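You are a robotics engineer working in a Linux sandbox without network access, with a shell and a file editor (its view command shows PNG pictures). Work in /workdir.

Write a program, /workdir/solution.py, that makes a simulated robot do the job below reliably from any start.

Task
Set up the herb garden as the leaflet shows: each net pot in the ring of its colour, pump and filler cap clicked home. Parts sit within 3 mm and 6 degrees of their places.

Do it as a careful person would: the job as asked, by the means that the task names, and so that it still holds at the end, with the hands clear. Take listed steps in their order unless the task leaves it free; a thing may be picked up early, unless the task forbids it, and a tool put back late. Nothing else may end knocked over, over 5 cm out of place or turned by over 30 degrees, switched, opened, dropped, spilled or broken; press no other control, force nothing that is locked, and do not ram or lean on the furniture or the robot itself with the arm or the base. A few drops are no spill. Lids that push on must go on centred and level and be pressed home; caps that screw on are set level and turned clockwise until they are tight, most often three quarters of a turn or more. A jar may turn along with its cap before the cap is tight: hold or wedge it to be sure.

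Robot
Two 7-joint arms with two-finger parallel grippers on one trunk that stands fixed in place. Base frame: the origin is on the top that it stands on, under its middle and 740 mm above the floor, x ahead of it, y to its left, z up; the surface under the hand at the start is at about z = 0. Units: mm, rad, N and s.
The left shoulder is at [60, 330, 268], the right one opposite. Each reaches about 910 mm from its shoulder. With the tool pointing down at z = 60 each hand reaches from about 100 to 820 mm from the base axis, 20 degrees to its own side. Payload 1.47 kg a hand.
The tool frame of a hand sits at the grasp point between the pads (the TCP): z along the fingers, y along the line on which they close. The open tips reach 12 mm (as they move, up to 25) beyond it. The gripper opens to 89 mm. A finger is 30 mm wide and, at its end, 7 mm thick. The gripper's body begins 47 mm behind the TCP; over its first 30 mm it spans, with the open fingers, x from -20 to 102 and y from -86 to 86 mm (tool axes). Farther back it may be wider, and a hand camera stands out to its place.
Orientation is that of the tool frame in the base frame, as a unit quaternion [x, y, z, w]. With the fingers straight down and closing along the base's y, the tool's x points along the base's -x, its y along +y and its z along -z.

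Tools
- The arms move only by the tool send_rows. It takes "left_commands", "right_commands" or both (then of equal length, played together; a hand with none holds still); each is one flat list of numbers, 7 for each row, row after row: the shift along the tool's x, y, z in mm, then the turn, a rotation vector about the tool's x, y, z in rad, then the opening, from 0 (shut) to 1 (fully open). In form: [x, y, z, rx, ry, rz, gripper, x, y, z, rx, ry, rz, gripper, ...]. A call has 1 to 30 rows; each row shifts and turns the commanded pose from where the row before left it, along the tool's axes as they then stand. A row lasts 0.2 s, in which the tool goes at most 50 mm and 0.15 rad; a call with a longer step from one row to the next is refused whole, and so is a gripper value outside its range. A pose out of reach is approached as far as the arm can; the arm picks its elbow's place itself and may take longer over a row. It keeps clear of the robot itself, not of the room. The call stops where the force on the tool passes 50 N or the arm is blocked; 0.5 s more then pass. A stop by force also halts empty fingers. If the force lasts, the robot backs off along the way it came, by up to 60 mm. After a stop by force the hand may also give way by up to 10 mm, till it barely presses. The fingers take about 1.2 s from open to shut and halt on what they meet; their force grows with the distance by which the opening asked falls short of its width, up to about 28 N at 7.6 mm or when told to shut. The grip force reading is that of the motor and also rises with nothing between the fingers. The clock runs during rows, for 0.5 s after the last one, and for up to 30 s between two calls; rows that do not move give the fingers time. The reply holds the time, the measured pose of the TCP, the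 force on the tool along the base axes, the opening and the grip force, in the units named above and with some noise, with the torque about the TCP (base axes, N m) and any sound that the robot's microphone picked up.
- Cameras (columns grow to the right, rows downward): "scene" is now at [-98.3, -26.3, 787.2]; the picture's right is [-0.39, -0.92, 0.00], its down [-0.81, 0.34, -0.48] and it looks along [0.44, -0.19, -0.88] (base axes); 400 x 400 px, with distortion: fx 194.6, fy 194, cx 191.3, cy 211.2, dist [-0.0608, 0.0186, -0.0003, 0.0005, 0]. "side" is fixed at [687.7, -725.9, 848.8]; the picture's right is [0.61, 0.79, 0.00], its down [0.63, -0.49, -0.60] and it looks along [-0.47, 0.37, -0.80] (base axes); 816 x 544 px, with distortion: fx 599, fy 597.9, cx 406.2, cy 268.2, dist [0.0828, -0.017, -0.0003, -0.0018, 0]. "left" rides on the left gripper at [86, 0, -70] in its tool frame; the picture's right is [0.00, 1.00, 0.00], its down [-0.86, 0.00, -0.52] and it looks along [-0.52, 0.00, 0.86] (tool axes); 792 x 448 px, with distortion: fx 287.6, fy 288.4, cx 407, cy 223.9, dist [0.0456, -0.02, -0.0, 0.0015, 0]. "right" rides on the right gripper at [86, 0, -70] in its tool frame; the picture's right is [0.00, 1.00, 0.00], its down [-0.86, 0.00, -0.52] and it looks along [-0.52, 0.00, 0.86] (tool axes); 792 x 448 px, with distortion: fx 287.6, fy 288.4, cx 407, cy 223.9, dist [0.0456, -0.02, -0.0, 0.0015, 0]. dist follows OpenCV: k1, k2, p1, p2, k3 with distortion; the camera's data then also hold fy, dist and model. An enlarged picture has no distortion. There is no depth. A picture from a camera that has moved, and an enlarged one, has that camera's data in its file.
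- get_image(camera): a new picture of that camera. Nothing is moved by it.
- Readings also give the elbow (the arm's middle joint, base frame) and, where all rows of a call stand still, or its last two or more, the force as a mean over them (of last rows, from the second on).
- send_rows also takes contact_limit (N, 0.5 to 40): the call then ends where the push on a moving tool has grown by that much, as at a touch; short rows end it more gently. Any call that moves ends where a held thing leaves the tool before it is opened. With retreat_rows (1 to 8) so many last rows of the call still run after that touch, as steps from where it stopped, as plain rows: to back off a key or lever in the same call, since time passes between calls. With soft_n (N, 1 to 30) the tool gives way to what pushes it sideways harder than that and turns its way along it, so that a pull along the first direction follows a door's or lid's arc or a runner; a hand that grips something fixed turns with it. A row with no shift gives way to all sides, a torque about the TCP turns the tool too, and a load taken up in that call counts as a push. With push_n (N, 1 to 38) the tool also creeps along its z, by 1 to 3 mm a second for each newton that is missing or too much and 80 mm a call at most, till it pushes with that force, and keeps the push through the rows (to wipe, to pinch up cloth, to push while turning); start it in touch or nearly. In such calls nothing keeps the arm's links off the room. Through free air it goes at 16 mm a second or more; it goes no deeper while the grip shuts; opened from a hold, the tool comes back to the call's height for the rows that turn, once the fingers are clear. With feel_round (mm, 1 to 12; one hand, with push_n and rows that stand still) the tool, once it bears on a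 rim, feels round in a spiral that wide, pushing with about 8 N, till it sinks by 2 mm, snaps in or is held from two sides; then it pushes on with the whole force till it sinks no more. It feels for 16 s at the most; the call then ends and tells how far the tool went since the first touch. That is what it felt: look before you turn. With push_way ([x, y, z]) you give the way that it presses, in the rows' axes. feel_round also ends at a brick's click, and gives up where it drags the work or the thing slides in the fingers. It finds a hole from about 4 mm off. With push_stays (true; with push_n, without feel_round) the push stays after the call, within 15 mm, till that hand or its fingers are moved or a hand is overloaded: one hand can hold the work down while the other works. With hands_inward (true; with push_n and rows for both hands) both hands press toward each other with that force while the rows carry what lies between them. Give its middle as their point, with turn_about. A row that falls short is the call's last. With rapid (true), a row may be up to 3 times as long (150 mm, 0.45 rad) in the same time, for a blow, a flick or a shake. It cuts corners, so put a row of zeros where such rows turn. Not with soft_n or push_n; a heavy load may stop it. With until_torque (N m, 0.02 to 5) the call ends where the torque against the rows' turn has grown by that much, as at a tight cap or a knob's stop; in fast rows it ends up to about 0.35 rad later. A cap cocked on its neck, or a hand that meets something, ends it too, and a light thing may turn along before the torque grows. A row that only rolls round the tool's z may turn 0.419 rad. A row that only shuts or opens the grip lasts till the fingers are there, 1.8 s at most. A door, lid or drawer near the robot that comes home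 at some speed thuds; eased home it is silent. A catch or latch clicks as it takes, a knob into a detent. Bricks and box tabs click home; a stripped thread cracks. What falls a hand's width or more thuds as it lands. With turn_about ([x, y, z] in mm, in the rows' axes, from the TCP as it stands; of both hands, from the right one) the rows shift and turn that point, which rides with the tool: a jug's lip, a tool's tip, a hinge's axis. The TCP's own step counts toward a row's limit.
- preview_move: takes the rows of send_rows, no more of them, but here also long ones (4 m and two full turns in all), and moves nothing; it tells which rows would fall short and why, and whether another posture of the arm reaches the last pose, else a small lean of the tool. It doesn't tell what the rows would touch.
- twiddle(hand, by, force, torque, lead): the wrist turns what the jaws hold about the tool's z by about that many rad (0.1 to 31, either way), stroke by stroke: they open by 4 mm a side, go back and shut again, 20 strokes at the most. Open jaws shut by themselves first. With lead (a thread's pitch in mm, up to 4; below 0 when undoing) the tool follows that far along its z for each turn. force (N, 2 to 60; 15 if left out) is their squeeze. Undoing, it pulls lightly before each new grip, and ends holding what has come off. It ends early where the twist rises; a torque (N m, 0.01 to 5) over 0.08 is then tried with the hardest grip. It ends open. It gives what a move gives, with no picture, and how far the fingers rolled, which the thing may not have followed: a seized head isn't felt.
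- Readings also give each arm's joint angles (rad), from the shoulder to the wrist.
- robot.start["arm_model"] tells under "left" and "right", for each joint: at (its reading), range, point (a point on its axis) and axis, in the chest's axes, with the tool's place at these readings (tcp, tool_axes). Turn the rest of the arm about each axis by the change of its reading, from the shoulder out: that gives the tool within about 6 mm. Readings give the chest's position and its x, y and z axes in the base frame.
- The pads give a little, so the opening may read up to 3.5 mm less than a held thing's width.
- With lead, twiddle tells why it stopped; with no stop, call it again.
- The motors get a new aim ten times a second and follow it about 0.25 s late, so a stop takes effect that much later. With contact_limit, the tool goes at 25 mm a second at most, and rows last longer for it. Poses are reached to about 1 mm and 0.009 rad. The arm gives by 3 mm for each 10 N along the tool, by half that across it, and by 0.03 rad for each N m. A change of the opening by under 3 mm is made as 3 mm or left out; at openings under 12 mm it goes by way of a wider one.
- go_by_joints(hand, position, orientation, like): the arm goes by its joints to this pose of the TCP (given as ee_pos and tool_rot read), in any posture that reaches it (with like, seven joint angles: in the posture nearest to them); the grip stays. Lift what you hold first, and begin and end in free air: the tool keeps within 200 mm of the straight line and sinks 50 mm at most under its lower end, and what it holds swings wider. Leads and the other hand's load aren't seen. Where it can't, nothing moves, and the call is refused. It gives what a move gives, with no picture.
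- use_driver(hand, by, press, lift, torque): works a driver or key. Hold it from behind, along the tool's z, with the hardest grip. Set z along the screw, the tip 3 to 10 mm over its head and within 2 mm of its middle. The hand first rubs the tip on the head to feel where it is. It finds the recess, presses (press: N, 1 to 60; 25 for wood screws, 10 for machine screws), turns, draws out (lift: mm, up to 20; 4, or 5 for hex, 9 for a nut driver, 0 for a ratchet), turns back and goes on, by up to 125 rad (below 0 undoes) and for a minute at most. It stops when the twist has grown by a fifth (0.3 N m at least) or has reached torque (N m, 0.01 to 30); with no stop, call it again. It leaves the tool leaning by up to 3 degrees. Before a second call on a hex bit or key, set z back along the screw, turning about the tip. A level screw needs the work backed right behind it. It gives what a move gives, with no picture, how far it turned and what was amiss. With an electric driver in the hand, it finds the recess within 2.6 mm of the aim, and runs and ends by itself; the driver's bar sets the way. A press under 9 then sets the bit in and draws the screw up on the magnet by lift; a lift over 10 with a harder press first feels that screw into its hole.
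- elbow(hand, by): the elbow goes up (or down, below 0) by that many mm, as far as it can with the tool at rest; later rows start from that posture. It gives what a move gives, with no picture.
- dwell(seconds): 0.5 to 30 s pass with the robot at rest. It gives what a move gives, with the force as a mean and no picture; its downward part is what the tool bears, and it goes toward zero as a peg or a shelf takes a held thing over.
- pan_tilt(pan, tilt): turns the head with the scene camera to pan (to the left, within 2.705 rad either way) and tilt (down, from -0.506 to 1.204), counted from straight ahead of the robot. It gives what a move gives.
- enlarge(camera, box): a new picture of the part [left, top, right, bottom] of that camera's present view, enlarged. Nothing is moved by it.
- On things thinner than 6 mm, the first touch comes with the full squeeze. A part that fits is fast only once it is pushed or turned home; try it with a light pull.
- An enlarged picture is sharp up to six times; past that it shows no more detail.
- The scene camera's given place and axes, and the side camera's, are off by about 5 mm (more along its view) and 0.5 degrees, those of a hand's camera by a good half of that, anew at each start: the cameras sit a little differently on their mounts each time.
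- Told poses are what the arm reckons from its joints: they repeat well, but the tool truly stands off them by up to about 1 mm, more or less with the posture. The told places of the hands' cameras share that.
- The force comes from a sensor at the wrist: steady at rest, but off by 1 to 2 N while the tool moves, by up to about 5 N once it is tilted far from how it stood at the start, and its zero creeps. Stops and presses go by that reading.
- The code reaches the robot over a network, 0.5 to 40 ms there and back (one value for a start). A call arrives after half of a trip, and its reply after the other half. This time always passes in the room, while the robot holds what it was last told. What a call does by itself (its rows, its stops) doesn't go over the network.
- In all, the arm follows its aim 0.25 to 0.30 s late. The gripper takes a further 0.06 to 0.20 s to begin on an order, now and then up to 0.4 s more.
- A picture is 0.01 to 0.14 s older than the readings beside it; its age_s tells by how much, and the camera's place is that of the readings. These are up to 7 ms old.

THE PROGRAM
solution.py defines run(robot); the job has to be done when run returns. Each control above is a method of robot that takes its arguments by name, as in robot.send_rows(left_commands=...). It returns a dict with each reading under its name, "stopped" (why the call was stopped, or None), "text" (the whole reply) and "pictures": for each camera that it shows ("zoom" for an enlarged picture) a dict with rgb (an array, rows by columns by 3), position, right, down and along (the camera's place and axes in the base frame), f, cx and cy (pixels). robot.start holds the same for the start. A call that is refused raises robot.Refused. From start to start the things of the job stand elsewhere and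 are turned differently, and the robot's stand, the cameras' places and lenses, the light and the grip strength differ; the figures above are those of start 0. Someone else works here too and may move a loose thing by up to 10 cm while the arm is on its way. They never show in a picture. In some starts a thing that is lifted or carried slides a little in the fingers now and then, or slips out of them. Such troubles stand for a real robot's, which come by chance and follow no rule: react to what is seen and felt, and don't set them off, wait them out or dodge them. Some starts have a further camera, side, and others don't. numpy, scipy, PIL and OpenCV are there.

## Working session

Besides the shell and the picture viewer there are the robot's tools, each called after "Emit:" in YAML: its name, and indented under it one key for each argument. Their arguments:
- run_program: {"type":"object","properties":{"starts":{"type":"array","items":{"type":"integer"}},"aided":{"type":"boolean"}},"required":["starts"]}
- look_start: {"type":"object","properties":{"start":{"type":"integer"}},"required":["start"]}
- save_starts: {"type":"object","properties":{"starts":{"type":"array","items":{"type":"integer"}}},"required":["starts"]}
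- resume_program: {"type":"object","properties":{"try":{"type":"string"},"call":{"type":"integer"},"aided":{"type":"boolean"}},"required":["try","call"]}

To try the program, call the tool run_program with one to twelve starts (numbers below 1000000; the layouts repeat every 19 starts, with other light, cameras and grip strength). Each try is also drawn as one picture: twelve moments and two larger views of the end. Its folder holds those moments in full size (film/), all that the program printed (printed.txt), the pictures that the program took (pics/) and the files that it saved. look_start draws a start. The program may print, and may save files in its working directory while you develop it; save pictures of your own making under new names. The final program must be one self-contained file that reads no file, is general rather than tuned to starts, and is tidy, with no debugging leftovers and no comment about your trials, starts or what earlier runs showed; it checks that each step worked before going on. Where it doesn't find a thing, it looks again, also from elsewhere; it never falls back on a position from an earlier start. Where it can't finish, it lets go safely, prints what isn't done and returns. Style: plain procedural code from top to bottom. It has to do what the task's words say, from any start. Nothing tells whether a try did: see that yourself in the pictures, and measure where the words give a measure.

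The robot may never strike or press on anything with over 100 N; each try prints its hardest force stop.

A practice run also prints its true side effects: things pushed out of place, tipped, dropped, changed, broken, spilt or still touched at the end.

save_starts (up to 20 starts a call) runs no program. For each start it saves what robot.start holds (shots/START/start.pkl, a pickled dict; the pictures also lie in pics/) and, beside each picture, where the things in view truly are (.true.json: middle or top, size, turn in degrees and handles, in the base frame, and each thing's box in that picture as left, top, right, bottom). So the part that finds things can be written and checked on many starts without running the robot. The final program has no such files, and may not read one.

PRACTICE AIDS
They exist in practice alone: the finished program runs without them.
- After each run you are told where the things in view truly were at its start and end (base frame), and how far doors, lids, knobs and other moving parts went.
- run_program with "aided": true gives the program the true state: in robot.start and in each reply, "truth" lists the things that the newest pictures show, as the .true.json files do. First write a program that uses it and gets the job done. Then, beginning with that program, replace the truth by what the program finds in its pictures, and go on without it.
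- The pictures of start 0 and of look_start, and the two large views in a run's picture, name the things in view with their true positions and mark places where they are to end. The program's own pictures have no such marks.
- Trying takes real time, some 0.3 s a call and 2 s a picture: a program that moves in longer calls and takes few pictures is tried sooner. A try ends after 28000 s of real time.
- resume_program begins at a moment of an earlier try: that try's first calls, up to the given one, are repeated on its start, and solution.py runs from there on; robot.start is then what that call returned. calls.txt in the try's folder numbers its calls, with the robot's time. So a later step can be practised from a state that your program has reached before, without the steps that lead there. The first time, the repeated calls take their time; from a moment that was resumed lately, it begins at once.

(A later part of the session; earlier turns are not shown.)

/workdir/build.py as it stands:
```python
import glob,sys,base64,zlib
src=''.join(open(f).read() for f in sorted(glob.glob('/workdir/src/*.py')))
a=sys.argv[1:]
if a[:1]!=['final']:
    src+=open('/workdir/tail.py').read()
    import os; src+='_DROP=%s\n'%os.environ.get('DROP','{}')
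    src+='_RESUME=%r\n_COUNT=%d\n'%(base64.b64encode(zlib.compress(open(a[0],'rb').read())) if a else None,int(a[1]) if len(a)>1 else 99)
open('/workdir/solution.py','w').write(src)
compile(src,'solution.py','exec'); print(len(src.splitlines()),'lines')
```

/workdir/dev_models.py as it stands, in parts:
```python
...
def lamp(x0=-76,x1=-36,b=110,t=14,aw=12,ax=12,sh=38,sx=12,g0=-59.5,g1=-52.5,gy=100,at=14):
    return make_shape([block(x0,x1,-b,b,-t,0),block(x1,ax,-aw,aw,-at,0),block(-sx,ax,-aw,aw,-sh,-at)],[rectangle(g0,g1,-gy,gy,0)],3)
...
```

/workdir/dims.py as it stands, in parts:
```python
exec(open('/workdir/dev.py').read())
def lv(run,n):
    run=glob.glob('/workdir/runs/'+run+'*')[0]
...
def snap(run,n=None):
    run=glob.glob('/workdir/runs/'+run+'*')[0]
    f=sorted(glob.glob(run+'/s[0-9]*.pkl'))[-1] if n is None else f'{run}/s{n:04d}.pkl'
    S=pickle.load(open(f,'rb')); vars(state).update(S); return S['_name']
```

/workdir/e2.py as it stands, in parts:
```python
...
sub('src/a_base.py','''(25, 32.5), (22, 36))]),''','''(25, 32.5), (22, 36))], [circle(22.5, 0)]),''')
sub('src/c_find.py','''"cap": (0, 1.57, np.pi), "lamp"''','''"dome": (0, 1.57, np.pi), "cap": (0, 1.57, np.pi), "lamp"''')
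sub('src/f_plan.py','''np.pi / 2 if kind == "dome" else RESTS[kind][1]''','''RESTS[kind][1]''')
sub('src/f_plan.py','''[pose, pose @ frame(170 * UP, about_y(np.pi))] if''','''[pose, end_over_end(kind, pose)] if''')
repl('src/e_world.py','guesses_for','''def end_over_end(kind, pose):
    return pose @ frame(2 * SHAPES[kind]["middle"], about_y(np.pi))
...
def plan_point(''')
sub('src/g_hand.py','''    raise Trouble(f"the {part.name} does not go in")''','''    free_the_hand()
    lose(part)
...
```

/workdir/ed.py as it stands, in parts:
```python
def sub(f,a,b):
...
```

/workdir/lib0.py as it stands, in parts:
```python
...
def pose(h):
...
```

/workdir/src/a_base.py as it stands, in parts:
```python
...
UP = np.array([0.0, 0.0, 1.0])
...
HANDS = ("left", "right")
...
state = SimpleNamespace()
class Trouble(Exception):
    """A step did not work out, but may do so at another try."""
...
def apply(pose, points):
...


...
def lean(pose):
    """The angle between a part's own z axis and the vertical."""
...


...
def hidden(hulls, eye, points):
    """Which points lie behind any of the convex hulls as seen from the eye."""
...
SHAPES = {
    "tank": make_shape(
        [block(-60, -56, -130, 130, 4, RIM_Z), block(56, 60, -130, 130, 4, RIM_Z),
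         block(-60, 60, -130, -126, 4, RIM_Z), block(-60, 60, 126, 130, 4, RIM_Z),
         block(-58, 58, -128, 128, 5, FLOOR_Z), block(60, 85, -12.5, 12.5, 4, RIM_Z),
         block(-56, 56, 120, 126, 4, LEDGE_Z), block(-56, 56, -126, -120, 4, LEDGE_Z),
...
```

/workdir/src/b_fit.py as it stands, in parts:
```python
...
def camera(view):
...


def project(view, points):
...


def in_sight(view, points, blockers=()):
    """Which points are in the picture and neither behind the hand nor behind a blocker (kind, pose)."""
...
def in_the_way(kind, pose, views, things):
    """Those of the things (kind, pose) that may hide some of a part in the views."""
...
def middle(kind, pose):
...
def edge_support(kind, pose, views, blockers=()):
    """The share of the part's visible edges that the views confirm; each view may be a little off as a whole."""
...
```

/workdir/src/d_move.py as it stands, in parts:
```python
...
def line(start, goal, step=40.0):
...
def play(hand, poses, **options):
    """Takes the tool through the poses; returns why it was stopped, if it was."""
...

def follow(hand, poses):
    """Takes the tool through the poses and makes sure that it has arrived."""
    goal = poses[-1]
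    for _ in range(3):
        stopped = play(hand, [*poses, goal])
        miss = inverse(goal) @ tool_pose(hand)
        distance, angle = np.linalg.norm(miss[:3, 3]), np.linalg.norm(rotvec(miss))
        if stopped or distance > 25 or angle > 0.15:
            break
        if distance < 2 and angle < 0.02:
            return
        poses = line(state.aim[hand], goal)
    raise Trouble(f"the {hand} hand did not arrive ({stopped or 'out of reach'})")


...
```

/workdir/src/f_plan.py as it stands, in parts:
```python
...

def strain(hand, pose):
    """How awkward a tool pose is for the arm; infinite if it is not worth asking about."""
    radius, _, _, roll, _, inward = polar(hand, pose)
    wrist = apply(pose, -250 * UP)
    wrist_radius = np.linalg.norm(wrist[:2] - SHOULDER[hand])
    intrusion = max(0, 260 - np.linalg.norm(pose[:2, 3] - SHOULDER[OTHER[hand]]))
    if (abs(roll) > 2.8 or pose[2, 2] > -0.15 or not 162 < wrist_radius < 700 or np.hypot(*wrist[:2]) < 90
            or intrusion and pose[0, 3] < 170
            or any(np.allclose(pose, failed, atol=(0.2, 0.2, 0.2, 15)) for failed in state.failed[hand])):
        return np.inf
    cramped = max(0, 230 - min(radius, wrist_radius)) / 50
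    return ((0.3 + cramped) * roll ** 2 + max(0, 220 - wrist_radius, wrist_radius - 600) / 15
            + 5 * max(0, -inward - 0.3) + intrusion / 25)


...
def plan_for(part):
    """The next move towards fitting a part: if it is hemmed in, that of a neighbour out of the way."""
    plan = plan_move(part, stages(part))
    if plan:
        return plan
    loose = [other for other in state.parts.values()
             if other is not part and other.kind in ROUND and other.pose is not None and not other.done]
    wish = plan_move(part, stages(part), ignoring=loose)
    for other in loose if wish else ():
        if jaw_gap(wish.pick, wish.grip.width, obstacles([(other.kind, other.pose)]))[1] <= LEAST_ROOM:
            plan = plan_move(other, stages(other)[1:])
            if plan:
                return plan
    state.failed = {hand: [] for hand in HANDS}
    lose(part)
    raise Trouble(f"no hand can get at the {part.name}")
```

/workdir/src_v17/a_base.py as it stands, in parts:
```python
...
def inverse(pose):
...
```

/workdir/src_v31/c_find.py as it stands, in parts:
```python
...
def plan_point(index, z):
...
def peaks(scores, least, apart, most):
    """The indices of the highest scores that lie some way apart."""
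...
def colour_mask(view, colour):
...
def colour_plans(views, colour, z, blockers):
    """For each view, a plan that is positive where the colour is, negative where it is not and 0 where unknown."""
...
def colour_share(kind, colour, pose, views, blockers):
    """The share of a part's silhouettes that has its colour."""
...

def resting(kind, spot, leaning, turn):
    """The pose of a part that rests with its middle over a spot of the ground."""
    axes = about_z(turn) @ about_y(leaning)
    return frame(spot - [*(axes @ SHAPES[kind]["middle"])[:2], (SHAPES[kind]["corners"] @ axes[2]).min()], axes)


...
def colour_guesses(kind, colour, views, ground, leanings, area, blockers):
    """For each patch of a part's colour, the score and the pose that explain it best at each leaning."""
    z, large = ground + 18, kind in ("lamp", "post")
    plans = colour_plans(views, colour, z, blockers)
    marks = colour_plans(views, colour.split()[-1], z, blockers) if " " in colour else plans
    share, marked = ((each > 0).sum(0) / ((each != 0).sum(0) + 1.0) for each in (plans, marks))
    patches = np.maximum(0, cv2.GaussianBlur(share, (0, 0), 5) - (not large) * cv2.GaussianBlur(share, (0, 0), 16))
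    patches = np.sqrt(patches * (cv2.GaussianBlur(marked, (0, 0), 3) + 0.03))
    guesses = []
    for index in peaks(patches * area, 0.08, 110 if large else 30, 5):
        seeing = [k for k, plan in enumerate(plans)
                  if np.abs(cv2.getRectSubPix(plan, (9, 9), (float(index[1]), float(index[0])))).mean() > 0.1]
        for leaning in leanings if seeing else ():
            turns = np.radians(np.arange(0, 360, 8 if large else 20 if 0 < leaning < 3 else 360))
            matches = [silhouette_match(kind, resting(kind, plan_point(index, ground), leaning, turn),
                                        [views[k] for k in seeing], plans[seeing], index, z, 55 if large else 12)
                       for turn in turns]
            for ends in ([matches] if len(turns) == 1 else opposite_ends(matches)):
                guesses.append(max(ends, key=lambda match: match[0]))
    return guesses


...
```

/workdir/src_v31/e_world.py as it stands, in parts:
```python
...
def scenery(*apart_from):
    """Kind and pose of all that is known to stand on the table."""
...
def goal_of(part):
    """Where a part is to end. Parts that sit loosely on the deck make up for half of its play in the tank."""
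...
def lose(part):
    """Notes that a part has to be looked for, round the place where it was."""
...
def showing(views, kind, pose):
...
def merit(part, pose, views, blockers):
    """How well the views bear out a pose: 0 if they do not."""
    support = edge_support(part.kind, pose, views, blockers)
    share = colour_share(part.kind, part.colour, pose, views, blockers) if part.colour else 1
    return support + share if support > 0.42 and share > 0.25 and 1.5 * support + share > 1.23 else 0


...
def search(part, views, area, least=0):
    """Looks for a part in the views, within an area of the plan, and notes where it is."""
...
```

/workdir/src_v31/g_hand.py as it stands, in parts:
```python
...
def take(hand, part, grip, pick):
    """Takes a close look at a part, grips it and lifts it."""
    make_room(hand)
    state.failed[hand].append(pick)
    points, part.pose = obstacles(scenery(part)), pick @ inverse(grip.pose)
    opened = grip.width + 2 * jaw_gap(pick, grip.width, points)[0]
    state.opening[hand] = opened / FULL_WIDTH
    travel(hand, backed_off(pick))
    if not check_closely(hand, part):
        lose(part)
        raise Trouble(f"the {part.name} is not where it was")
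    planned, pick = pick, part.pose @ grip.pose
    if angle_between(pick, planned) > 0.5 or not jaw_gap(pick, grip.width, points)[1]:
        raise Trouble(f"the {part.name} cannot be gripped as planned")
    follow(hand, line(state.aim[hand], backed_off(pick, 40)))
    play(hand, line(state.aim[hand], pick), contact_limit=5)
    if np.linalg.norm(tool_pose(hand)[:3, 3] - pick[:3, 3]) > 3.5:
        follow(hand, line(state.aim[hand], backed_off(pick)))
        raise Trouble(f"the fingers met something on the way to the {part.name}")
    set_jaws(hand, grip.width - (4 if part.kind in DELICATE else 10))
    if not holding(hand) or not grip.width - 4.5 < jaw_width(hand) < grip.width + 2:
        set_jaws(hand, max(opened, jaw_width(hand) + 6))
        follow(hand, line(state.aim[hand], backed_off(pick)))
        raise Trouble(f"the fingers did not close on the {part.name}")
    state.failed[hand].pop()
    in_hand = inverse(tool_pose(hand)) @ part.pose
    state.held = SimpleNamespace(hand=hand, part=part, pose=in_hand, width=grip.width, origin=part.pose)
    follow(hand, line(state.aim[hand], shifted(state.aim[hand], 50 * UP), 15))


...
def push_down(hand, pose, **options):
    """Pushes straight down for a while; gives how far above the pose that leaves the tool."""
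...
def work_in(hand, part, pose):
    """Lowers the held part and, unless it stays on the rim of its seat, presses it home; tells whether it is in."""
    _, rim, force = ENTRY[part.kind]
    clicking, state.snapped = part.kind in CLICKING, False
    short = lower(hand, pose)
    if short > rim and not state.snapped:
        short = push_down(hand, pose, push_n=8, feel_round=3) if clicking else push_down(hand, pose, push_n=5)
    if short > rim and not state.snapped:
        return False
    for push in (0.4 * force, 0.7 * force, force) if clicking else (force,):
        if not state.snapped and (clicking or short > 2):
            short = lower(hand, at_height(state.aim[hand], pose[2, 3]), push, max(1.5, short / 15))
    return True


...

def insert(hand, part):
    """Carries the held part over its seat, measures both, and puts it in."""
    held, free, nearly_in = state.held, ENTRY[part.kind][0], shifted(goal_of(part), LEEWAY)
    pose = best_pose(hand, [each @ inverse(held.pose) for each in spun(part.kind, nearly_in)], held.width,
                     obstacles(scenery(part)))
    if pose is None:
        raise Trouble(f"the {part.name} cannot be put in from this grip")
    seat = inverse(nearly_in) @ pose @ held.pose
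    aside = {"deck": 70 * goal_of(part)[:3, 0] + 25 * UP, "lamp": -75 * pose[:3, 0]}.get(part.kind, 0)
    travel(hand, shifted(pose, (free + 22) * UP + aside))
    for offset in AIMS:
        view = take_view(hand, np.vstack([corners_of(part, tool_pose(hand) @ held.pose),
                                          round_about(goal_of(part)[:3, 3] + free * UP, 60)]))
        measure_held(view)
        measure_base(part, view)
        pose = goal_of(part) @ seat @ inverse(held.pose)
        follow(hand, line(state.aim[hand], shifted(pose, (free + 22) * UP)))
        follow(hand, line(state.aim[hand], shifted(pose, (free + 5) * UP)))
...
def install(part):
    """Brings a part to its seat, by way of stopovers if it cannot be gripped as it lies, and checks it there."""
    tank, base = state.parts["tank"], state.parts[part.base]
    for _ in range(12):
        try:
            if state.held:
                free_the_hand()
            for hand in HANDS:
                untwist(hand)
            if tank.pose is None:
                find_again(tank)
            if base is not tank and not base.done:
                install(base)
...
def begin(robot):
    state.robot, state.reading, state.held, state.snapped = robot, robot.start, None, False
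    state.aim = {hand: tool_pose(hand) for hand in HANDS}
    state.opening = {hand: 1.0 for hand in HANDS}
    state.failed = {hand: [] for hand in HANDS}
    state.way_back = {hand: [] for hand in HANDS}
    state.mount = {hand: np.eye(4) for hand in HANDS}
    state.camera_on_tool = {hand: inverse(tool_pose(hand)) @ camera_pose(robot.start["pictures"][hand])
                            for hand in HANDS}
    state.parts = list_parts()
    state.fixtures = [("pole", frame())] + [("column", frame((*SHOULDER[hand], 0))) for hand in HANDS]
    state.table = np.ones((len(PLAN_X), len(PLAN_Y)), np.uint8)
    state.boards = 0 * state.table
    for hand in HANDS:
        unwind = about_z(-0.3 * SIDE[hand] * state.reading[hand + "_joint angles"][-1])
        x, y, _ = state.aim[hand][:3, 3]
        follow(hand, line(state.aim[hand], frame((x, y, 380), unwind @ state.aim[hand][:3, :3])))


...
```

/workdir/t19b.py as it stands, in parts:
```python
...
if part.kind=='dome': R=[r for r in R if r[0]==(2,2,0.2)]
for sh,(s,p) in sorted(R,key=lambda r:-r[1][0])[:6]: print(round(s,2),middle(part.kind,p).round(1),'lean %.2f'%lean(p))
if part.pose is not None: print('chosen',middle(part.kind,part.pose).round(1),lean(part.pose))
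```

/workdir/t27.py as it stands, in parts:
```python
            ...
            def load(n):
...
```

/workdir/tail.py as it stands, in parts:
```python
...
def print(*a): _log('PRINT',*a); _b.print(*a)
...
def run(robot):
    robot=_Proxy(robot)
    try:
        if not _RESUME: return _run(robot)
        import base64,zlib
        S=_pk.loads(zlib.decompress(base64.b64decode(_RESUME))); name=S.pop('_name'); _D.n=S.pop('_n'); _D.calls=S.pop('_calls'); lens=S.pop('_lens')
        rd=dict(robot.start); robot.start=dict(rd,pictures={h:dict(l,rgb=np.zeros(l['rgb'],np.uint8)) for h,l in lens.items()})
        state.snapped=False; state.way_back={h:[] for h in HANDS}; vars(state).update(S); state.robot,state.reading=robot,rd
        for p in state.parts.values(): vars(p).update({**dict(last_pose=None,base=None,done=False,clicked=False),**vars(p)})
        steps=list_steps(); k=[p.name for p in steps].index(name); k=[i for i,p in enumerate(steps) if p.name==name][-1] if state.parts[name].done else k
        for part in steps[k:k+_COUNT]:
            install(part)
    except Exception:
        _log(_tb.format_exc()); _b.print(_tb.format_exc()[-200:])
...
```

View /workdir/pics/a.png

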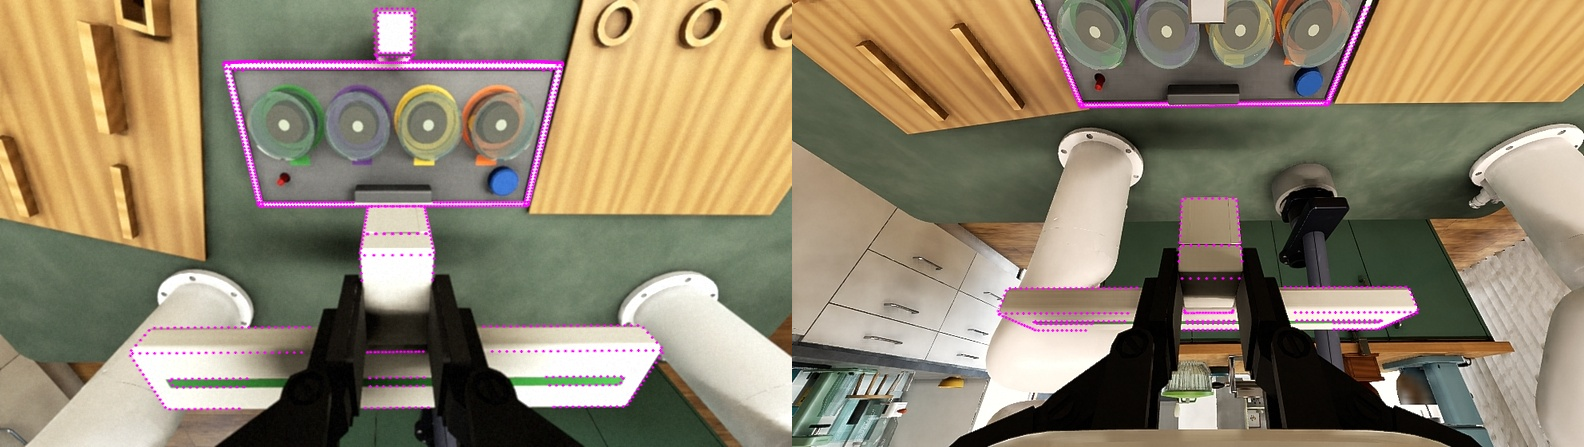

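```bash
cd /workdir; python - <<'E'
import glob,re
for f in sorted(glob.glob('runs/03*/log.txt')+glob.glob('runs/041*/log.txt')):
    L=open(f).read().split('\n'); out=[]; on=False
    for l in L:
        if '== install' in l: on='lamp' in l
        if not on: continue
        m=re.search(r'plan lamp.*-> (\w+) w \S+ pitch (\S+).*rest (None)?',l)
        if m: out.append(f"| {m.group(1)[0]} p{m.group(2)}{'' if m.group(3) else '+s'}")
        m=re.search(r' post e(\S+) .*err (\[.*?\])',l)
        if m: out.append(m.group(1))
        m=re.search(r'lower.* off \[ *(\S+) +(\S+) +(\S+?) *\]',l)
        if m: out.append('L%.1f'%float(m.group(3)))
    if out: print(f.split('/')[1],' '.join(out))
E
cat > t40.py <<'E'
exec(open('dims.py').read())
import sys
run=sys.argv[1]; R=glob.glob('runs/'+run+'*')[0]
first=sorted(glob.glob(R+'/s[0-9]*.pkl'))[0]; vars(state).update(pickle.load(open(first,'rb'))); mount,white=state.mount,state.white
V=[lv(run,n)[0] for n in range(1,13)]; state.mount,state.white=mount,white
part=state.parts['pump']; part.pose=None
for n in ('lamp','dome 1','dome 2','dome 3','dome 4'): state.parts[n].pose=None
_m=measure; Q=[]
def measure(*a,**k):
    r=_m(*a,**k); Q.append(r); return r
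search(part,V,state.table)
for s,p in sorted(Q,key=lambda r:-r[0])[:int(sys.argv[2])]:
    vs=showing(V,'pump',p); b=in_the_way('pump',p,vs,scenery(part)) if vs else []
    print(' ',round(s,2),'e%.2f'%edge_support('pump',p,vs,b),middle('pump',p).round(0),'lean %.2f'%lean(p),len(vs))
E
for r in 041_start48 039_start43 041_start56; do echo $r; python t40.py $r 9; done
```

```text
030_start17 | l p0.00 0.62 L1.8 0.89
030_start3 | l p-0.45 0.47 L0.7 0.81
030_start8 | l p0.00 L0.7 | l p0.00 0.57 L1.3 0.89
035_start17 | l p0.00 | l p0.25 0.67 L-0.4 0.82
035_start8 | l p0.00 L0.7 | l p0.00
039_start38 | r p0.00 0.70 L1.6 0.90
039_start39 | l p0.00 0.62 L0.7 0.88
039_start40 | l p0.00 0.43 L1.1 0.89
039_start41 | l p-0.45 L1.8
039_start42 | l p0.00 0.49 L0.6 0.87
039_start43 | l p0.00 0.69 L1.2 0.89
039_start44 | r p0.00 0.64 L1.0 0.88
039_start45 | r p0.00 0.69 L1.1 0.90
039_start46 | l p0.00 | l p0.00 0.49 L1.6 0.89
039_start47 | l p0.00 0.62 L1.3 0.89
041_start48 | l p0.00 | l p0.00 0.55 L1.7 0.90
041_start55 | l p0.00 0.49 L2.1 L1.8 0.88
041_start56 | l p0.00 0.38 L0.6
041_start48
  1.39 e0.50 [316. 173.  18.] lean 1.55 7
  1.34 e0.45 [317. 176.  19.] lean 1.57 7
  0 e0.27 [   9. -282.   18.] lean 1.57 4
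  0 e0.36 [  -5. -291.   21.] lean 1.57 4
  0 e0.29 [   5. -287.   26.] lean 0.04 4
  0 e0.28 [  1. 304.  20.] lean 1.62 4
  0 e0.34 [ -2. 300.  24.] lean 0.06 4
  0 e0.29 [ -1. 293.  20.] lean 1.57 4
  0 e0.26 [220. 116.  27.] lean 0.06 3
039_start43
  1.47 e0.59 [324. 175.  24.] lean 0.16 7
  1.47 e0.59 [324. 175.  24.] lean 0.16 7
  1.3 e0.42 [324. 176.  21.] lean 1.51 7
  1.3 e0.42 [324. 176.  21.] lean 1.51 7
  1.23 e0.44 [215. 282.  23.] lean 1.60 4
  1.23 e0.44 [215. 282.  23.] lean 1.60 4
  0 e0.38 [324. 164.  24.] lean 1.63 7
  0 e0.38 [324. 164.  24.] lean 1.63 7
  0 e0.29 [219. 115.  26.] lean 0.06 3
041_start56
  1.59 e0.65 [ 452. -132.   24.] lean 1.58 3
  1.25 e0.54 [  7. 360.  22.] lean 1.56 4
  1.21 e0.48 [ 15. 367.  18.] lean 1.57 4
  0 e0.34 [   6. -290.   18.] lean 1.73 4
  0 e0.32 [   0. -287.   19.] lean 1.57 4
  0 e0.26 [  -1. -289.   24.] lean 0.39 4
  0 e0.31 [ 11. 362.  21.] lean 0.06 4
  0 e0.29 [ 460. -137.   23.] lean 0.17 3
  0 e0.25 [266.  15.  31.] lean 0.11 4
```

```bash
cd /workdir; cat > t41.py <<'E'
exec(open('dims.py').read())
import sys
run=sys.argv[1]; R=glob.glob('runs/'+run+'*')[0]
first=sorted(glob.glob(R+'/s[0-9]*.pkl'))[0]; vars(state).update(pickle.load(open(first,'rb'))); mount,white=state.mount,state.white
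V=[lv(run,n)[0] for n in range(1,13)]; state.mount,state.white=mount,white
part=state.parts['pump']; part.pose=None
for n in ('lamp','dome 1','dome 2','dome 3','dome 4'): state.parts[n].pose=None
known=[e for e in scenery(part) if e[0] not in('tank','dome')]
plans=colour_plans(V,'black and blue',22,known); marks=colour_plans(V,'blue',22,known)
share, marked = ((each > 0).sum(0) / ((each != 0).sum(0) + 1.0) for each in (plans, marks))
p=np.maximum(0, cv2.GaussianBlur(share, (0, 0), 5) - cv2.GaussianBlur(share, (0, 0), 16))
q=np.sqrt(p * (cv2.GaussianBlur(marked, (0, 0), 3) + 0.03))
for i in peaks(q*state.table,0.03,30,10): print(plan_point(i,0),q[i].round(3),p[i].round(2),cv2.GaussianBlur(marked, (0, 0), 3)[i].round(2))
im=np.vstack([np.dstack([share,marked,state.table*.3])[::-1,::-1]*255]).astype(np.uint8)
cr=[]
for v in V:
    P=np.array([[*map(float,sys.argv[2].split(',')),25]])
    if in_sight(v,P)[0]:
        u=project(v,P)[0]; c=cv2.getRectSubPix(v['rgb'],(60,60),tuple(map(float,u))); m=cv2.getRectSubPix(np.dstack([colour_mask(v,'black and blue'),colour_mask(v,'blue'),colour_mask(v,'blue')]).astype(np.uint8)*255,(60,60),tuple(map(float,u)))
        cr.append(cv2.resize(np.vstack([c,m]),None,fx=3,fy=3,interpolation=cv2.INTER_NEAREST))
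cr=np.hstack(cr); W=max(cr.shape[1],im.shape[1]); pad=lambda a:np.pad(a,((0,0),(0,W-a.shape[1]),(0,0)))
cv2.imwrite('pics/a.png',np.vstack([pad(im),pad(cr)])[...,::-1])
E
python t41.py 039_start43 415,-26; python t41.py 041_start48 415,-26
```

```text
[412. -26.   0.] 0.306 0.44 0.18
[322. 158.   0.] 0.099 0.33 0.0
[324. 188.   0.] 0.096 0.3 0.0
[210. 296.   0.] 0.086 0.25 0.0
[212. 266.   0.] 0.086 0.25 0.0
[272. 310.   0.] 0.085 0.24 0.0
[302. 308.   0.] 0.078 0.2 0.0
[238. 310.   0.] 0.077 0.2 0.0
[314. 128.   0.] 0.077 0.2 0.0
[318. 218.   0.] 0.075 0.19 0.0
[412. -26.   0.] 0.293 0.44 0.17
[   6. -282.    0.] 0.105 0.37 0.0
[  0. 296.   0.] 0.1 0.34 0.0
[320. 162.   0.] 0.097 0.31 0.0
[290. 300.   0.] 0.096 0.31 0.0
[322. 192.   0.] 0.093 0.29 0.0
[208. 292.   0.] 0.093 0.29 0.0
[ 270. -180.    0.] 0.089 0.26 0.0
[292.  48.   0.] 0.089 0.26 0.0
[208.  44.   0.] 0.088 0.26 0.0
```

View /workdir/pics/a.png

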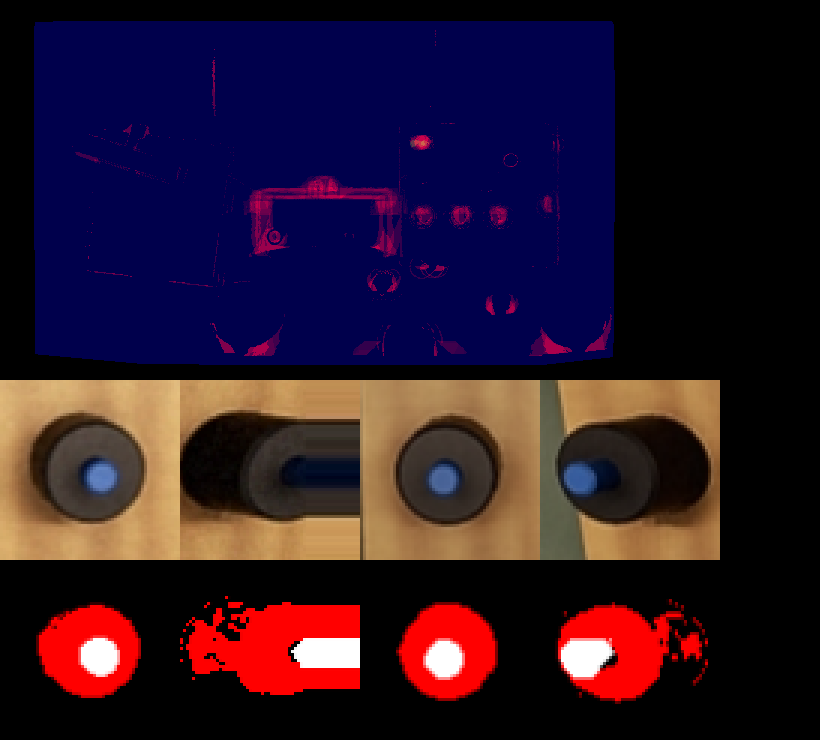

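```bash
cd /workdir; rm -rf src_v31; cp -r src src_v31; python - <<'E'
from ed import sub,repl
sub('src/c_find.py','''                guesses.append(max(ends, key=lambda match: match[0]))
''','''                score, pose = max(ends, key=lambda match: match[0])
                guesses.append((score * patches[index], pose))
''')
sub('src/c_find.py','''def resting(kind''','''def nozzle_match(pose, views, blockers):
    """How well the blue within a pump's silhouettes coincides with its nozzle, from 0 to 1."""
    (body, nozzle), inside = SHAPES["pump"]["hulls"], SHAPES["pump"]["inside"]
    both = either = 5
    for view in views:
        points = inside[in_sight(view, apply(pose, inside), blockers)]
        eye = apply(inverse(pose), camera(view)[:3, 3])
        due = np.where(points[:, 2] > 28, ~hidden([body], eye, points), hidden([nozzle], eye, points))
        columns, rows = project(view, apply(pose, points)).round().astype(int).T
        blue = colour_mask(view, "blue")[rows, columns]
        both, either = both + (due & blue).sum(), either + (due | blue).sum()
    return both / either


def resting(kind''')
sub('src/e_world.py','''    return support + share if support''','''    if part.kind == "pump":
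        share *= 0.5 + 0.5 * nozzle_match(pose, views, blockers)
    return support + share if support''')
E
cat dev.py | head -20
for r in 041_start48 039_start43 041_start56; do echo $r; python t40.py $r 4; done
cat > t42.py <<'E'
exec(open('dims.py').read())
for R in sorted(glob.glob('runs/039*')+glob.glob('runs/041*')+glob.glob('runs/030*')):
    out=[]
    for f in sorted(glob.glob(R+'/f*_pump.pkl')):
        n=int(f.split('/')[-1][1:4]); v,F,D=lv(R[5:],n)
        if D['held']: continue
        p=F['pump']; b=in_the_way('pump',p,[v],[e for e in D['scenery'] if e[0]!='pump'])
        out.append(f"v{n} l{lean(p):.1f} e{edge_support('pump',p,[v],b):.2f} s{colour_share('pump','black and blue',p,[v],b):.2f} n{nozzle_match(p,[v],b):.2f}")
    print(R[5:],' | '.join(out))
E
python t42.py
```

```text
import glob, pickle, time, json
for _f in sorted(glob.glob('/workdir/src/*.py')): exec(compile(open(_f).read(),_f,'exec'))
from PIL import Image
def reset():
    s=pickle.load(open('/workdir/shots/0/start.pkl','rb'))
    state.mount={h:np.eye(4) for h in HANDS}
    c=frame([86,0,-70],Rotation.from_matrix(np.array([[0,1,0],[-0.8571,0,-0.5151],[-0.5151,0,0.8571]]).T).as_matrix())
    state.camera_on_tool={h:c for h in HANDS}
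def truth(i):
    T={}
    for f in glob.glob(f'/workdir/shots/{i%19}/pics/*.true.json'):
        for t in json.load(open(f))['things']: T[(t['name'],tuple(t['centre']))]=t
    return list(T.values())
def draw(v,objs,s=1,blockers=()):
    im=cv2.resize(v['rgb'],None,fx=s,fy=s,interpolation=cv2.INTER_CUBIC)
    for kind,pose in objs:
        e=edges_in_view(kind,pose,v,blockers)
        if e:
            for u in (e['pixels']+0.5)*s-0.5: cv2.circle(im,(int(round(u[0]*8)),int(round(u[1]*8))),5,(255,0,255),-1,cv2.LINE_AA,3)
    return im
041_start48
  1.51 e0.71 [415. -25.  28.] lean 0.01 4
  0 e0.37 [414. -18.  21.] lean 1.56 4
  0 e0.37 [415. -31.  20.] lean 1.59 4
  0 e0.27 [   9. -282.   18.] lean 1.57 4
039_start43
  1.55 e0.72 [415. -25.  30.] lean 0.00 4
  1.47 e0.59 [324. 175.  24.] lean 0.16 7
  1.47 e0.59 [324. 175.  24.] lean 0.16 7
  0 e0.34 [415. -20.  21.] lean 1.63 4
041_start56
  1.5 e0.65 [ 452. -132.   24.] lean 1.58 3
  1.25 e0.54 [  7. 360.  22.] lean 1.56 4
  0 e0.29 [ 460. -137.   23.] lean 0.17 3
  0 e0.29 [ 458. -134.   25.] lean 1.63 3
030_start17 v35 l1.6 e0.81 s0.94 n0.65 | v37 l0.0 e0.83 s0.99 n0.90 | v39 l0.0 e0.63 s1.00 n0.86
030_start3 v34 l1.6 e0.83 s0.99 n0.95 | v36 l0.0 e0.83 s0.95 n0.69 | v38 l0.0 e0.69 s0.99 n0.91
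030_start8 v32 l1.6 e0.88 s0.93 n0.89 | v34 l1.6 e0.83 s0.98 n0.99 | v36 l0.0 e0.90 s0.99 n0.93 | v38 l0.0 e0.72 s1.00 n0.86
039_start38 v32 l1.6 e0.88 s0.97 n0.88 | v35 l0.0 e0.33 s0.00 n0.03 | v39 l1.6 e0.84 s0.99 n0.95 | v41 l1.6 e0.74 s0.96 n0.81 | v43 l0.0 e0.82 s0.99 n0.93 | v45 l0.0 e0.61 s1.00 n0.91
039_start39 v32 l1.6 e0.80 s0.94 n0.77 | v34 l0.0 e0.80 s0.98 n0.88 | v36 l0.0 e0.68 s1.00 n0.95
039_start40 v32 l0.0 e0.87 s0.89 n0.94 | v34 l0.0 e0.61 s1.00 n0.87
039_start41 v34 l1.6 e0.83 s0.98 n0.93 | v36 l0.0 e0.85 s0.99 n0.95 | v38 l0.0 e0.75 s1.00 n0.87
039_start42 v32 l1.6 e0.89 s0.86 n0.92 | v34 l0.0 e0.88 s0.98 n0.95 | v36 l0.0 e0.75 s0.98 n0.94
039_start43 v36 l3.1 e0.76 s0.91 n0.04 | v40 l0.0 e0.83 s0.96 n0.94 | v42 l0.0 e0.70 s0.99 n0.91
039_start44 v32 l1.6 e0.91 s0.86 n1.00 | v34 l1.6 e0.88 s0.98 n0.91 | v36 l0.0 e0.89 s0.99 n0.92 | v38 l0.0 e0.70 s1.00 n0.90
039_start45 v32 l1.6 e0.81 s0.93 n1.00 | v34 l0.0 e0.87 s1.00 n0.92 | v36 l0.0 e0.62 s1.00 n0.87
039_start46 v32 l1.6 e0.87 s0.97 n0.89 | v34 l1.6 e0.86 s0.97 n0.98 | v36 l0.0 e0.92 s0.99 n0.93 | v38 l0.0 e0.72 s1.00 n0.87
039_start47 v32 l1.6 e0.89 s0.98 n0.91 | v34 l0.0 e0.85 s0.99 n0.92 | v36 l0.0 e0.69 s1.00 n0.88
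041_start48 v41 l1.8 e0.65 s0.90 n0.03 | v45 l3.1 e0.66 s0.85 n0.22 | v47 l1.6 e0.43 s0.99 n0.03 | v56 l1.6 e0.71 s0.93 n0.75 | v58 l0.0 e0.83 s0.95 n0.77 | v60 l0.0 e0.73 s1.00 n0.91
041_start55 v38 l1.6 e0.89 s0.99 n0.94 | v40 l1.6 e0.79 s0.98 n0.93 | v42 l0.0 e0.85 s1.00 n0.93 | v44 l0.0 e0.67 s0.98 n0.88
041_start56 v32 l1.6 e0.86 s0.97 n0.81 | v34 l1.6 e0.68 s0.93 n0.72 | v36 l0.0 e0.79 s0.99 n0.90 | v38 l0.0 e0.54 s1.00 n0.89
```

```bash
cd /workdir; python - <<'E'
from ed import sub,repl
sub('src/c_find.py','    both = either = 5\n','    both, either = 2, 5\n')
# reach memory
sub('src/d_move.py','''        poses = line(state.aim[hand], goal)
    raise Trouble(f"the {hand} hand did not arrive ({stopped or 'out of reach'})")
''','''        poses = line(state.aim[hand], goal)
    raise shortfall(hand, goal, stopped)
''')
sub('src/d_move.py','''def follow(hand, poses):''','''def shortfall(hand, goal, stopped):
    """The trouble to raise for a goal that the tool has not come to; one that was out of reach is noted."""
    if not stopped:
        state.missed[hand].append(goal)
    return Trouble(f"the {hand} hand did not arrive ({stopped or 'out of reach'})")


def follow(hand, poses):''')
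sub('src/g_hand.py','''    play(hand, line(state.aim[hand], pick), contact_limit=5)
''','''    stopped = play(hand, line(state.aim[hand], pick), contact_limit=5)
''')
sub('src/g_hand.py','''        raise Trouble(f"the fingers met something on the way to the {part.name}")
''','''        raise shortfall(hand, pick, stopped)
''')
sub('src/f_plan.py','''    if (abs(roll) > 2.8 or pose[2, 2] > -0.15 or not 162 < wrist_radius < 700 or np.hypot(*wrist[:2]) < 90
            or intrusion and pose[0, 3] < 170
''','''    misses = sum(pose[:3, 2] @ missed[:3, 2] > 0.98 and (np.abs(pose - missed)[:3, 3] < (25, 25, 80)).all()
                 for missed in state.missed[hand])
    if (abs(roll) > 2.8 or pose[2, 2] > -0.15 or not 162 < wrist_radius < 700 or np.hypot(*wrist[:2]) < 90
            or intrusion and pose[0, 3] < 170 or misses > 1
''')
sub('src/f_plan.py','''+ intrusion / 25)''','''+ intrusion / 25 + 4 * misses)''')
sub('src/f_plan.py','''    state.failed = {hand: [] for hand in HANDS}
    lose(part)''','''    forget_failures()
    lose(part)''')
sub('src/f_plan.py','''def strain(hand, pose):''','''def forget_failures():
    """Empties the lists of the tool poses in which a grip has failed and of those that were out of reach."""
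    state.failed, state.missed = ({hand: [] for hand in HANDS} for _ in range(2))


def strain(hand, pose):''')
sub('src/g_hand.py','''    state.failed = {hand: [] for hand in HANDS}
    state.way_back''','''    state.way_back''')
sub('src/g_hand.py','''    state.boards = 0 * state.table
''','''    state.boards = 0 * state.table
    forget_failures()
''')
sub('src/g_hand.py','''        short = push_down(hand, pose, push_n=8, feel_round=3) if clicking else push_down(hand, pose, push_n=5)
''','''        short = push_down(hand, pose, push_n=8 if clicking else 5)
    if short > rim and clicking and not state.snapped:
        short = push_down(hand, pose, push_n=8, feel_round=3)
''')
sub('src/g_hand.py','''    aside = {"deck": 70 * goal_of(part)[:3, 0] + 25 * UP, "lamp": -75 * pose[:3, 0]}.get(part.kind, 0)
''','''    aside = peering_past(part, pose)
''')
sub('src/g_hand.py','''def insert(hand, part):''','''def peering_past(part, pose):
    """The shift of a tool pose that lets the camera see past a large held part to its seat."""
    back = goal_of(part)[:3, 0]
    if part.kind == "lamp":
        return -(35 if pose[2, 0] < 0.1 and pose[:3, 0] @ back > 0 else 75) * pose[:3, 0]
    return (70 * back + 25 * UP) * (part.kind == "deck")


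def insert(hand, part):''')
sub('src/g_hand.py','    for _ in range(12):\n','    for _ in range(16):\n')
sub('tail.py',"state.snapped=False;","forget_failures(); state.snapped=False;")
E
cat > t43.py <<'E'
# offline survey search on saved runs; prints errors against truth and the pump/cap results
exec(open('dims.py').read())
import sys
for R in sorted(sum((glob.glob('runs/'+a+'*') for a in sys.argv[1:]),[])):
    first=sorted(glob.glob(R+'/s[0-9]*.pkl'))[0]; vars(state).update(pickle.load(open(first,'rb'))); mount,white=state.mount,state.white
    L=[lv(R[5:],n) for n in range(1,13)]; V=[l[0] for l in L]; state.mount,state.white=mount,white
    old={n:p.pose for n,p in state.parts.items()}; state.fixtures=[f for f in state.fixtures if f[0]!='rack']
    for p in state.parts.values():
        p.base=None
        if p.kind not in('tank','post'): p.pose=None
    out=[]
    for p in state.parts.values():
        if p.kind in('tank','dome'): continue
        if p.colour is None: p.pose=old[p.name]; continue
        search(p,V,state.table)
        olds=[q for n,q in old.items() if q is not None and state.parts[n].kind==p.kind]
        if p.pose is None: out.append(p.name+' NONE'); continue
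        d=min((np.linalg.norm(middle(p.kind,p.pose)-middle(p.kind,q))+20*abs(lean(p.pose)-lean(q)) for q in olds),default=999)
        if d>3: out.append(f"{p.name} {middle(p.kind,p.pose).round(0)} l{lean(p.pose):.2f} d{d:.0f}")
    print(R[5:],out,flush=True)
E
(python t43.py 039_start3 039_start40 039_start41 039_start42 039_start43 030 > /tmp/a.txt 2>&1 &) ; python t43.py 039_start44 039_start45 039_start46 039_start47 041 ; sleep 20; cat /tmp/a.txt
```

```text
039_start44 []
039_start45 []
039_start46 []
039_start47 []
041_start48 ['pump [415. -25.  28.] l0.00 d253']
041_start55 []
041_start56 []
030_start17 []
030_start3 []
030_start8 []
039_start38 []
039_start39 []
039_start40 []
039_start41 []
039_start42 []
```

```bash
cd /workdir; cat /tmp/a.txt | tail -2; python build.py; awk 'length>120{print FILENAME": "FNR": "length}' src/*.py
```

```text
039_start42 []
039_start43 ['pump [415. -25.  28.] l0.00 d223']
1936 lines
```

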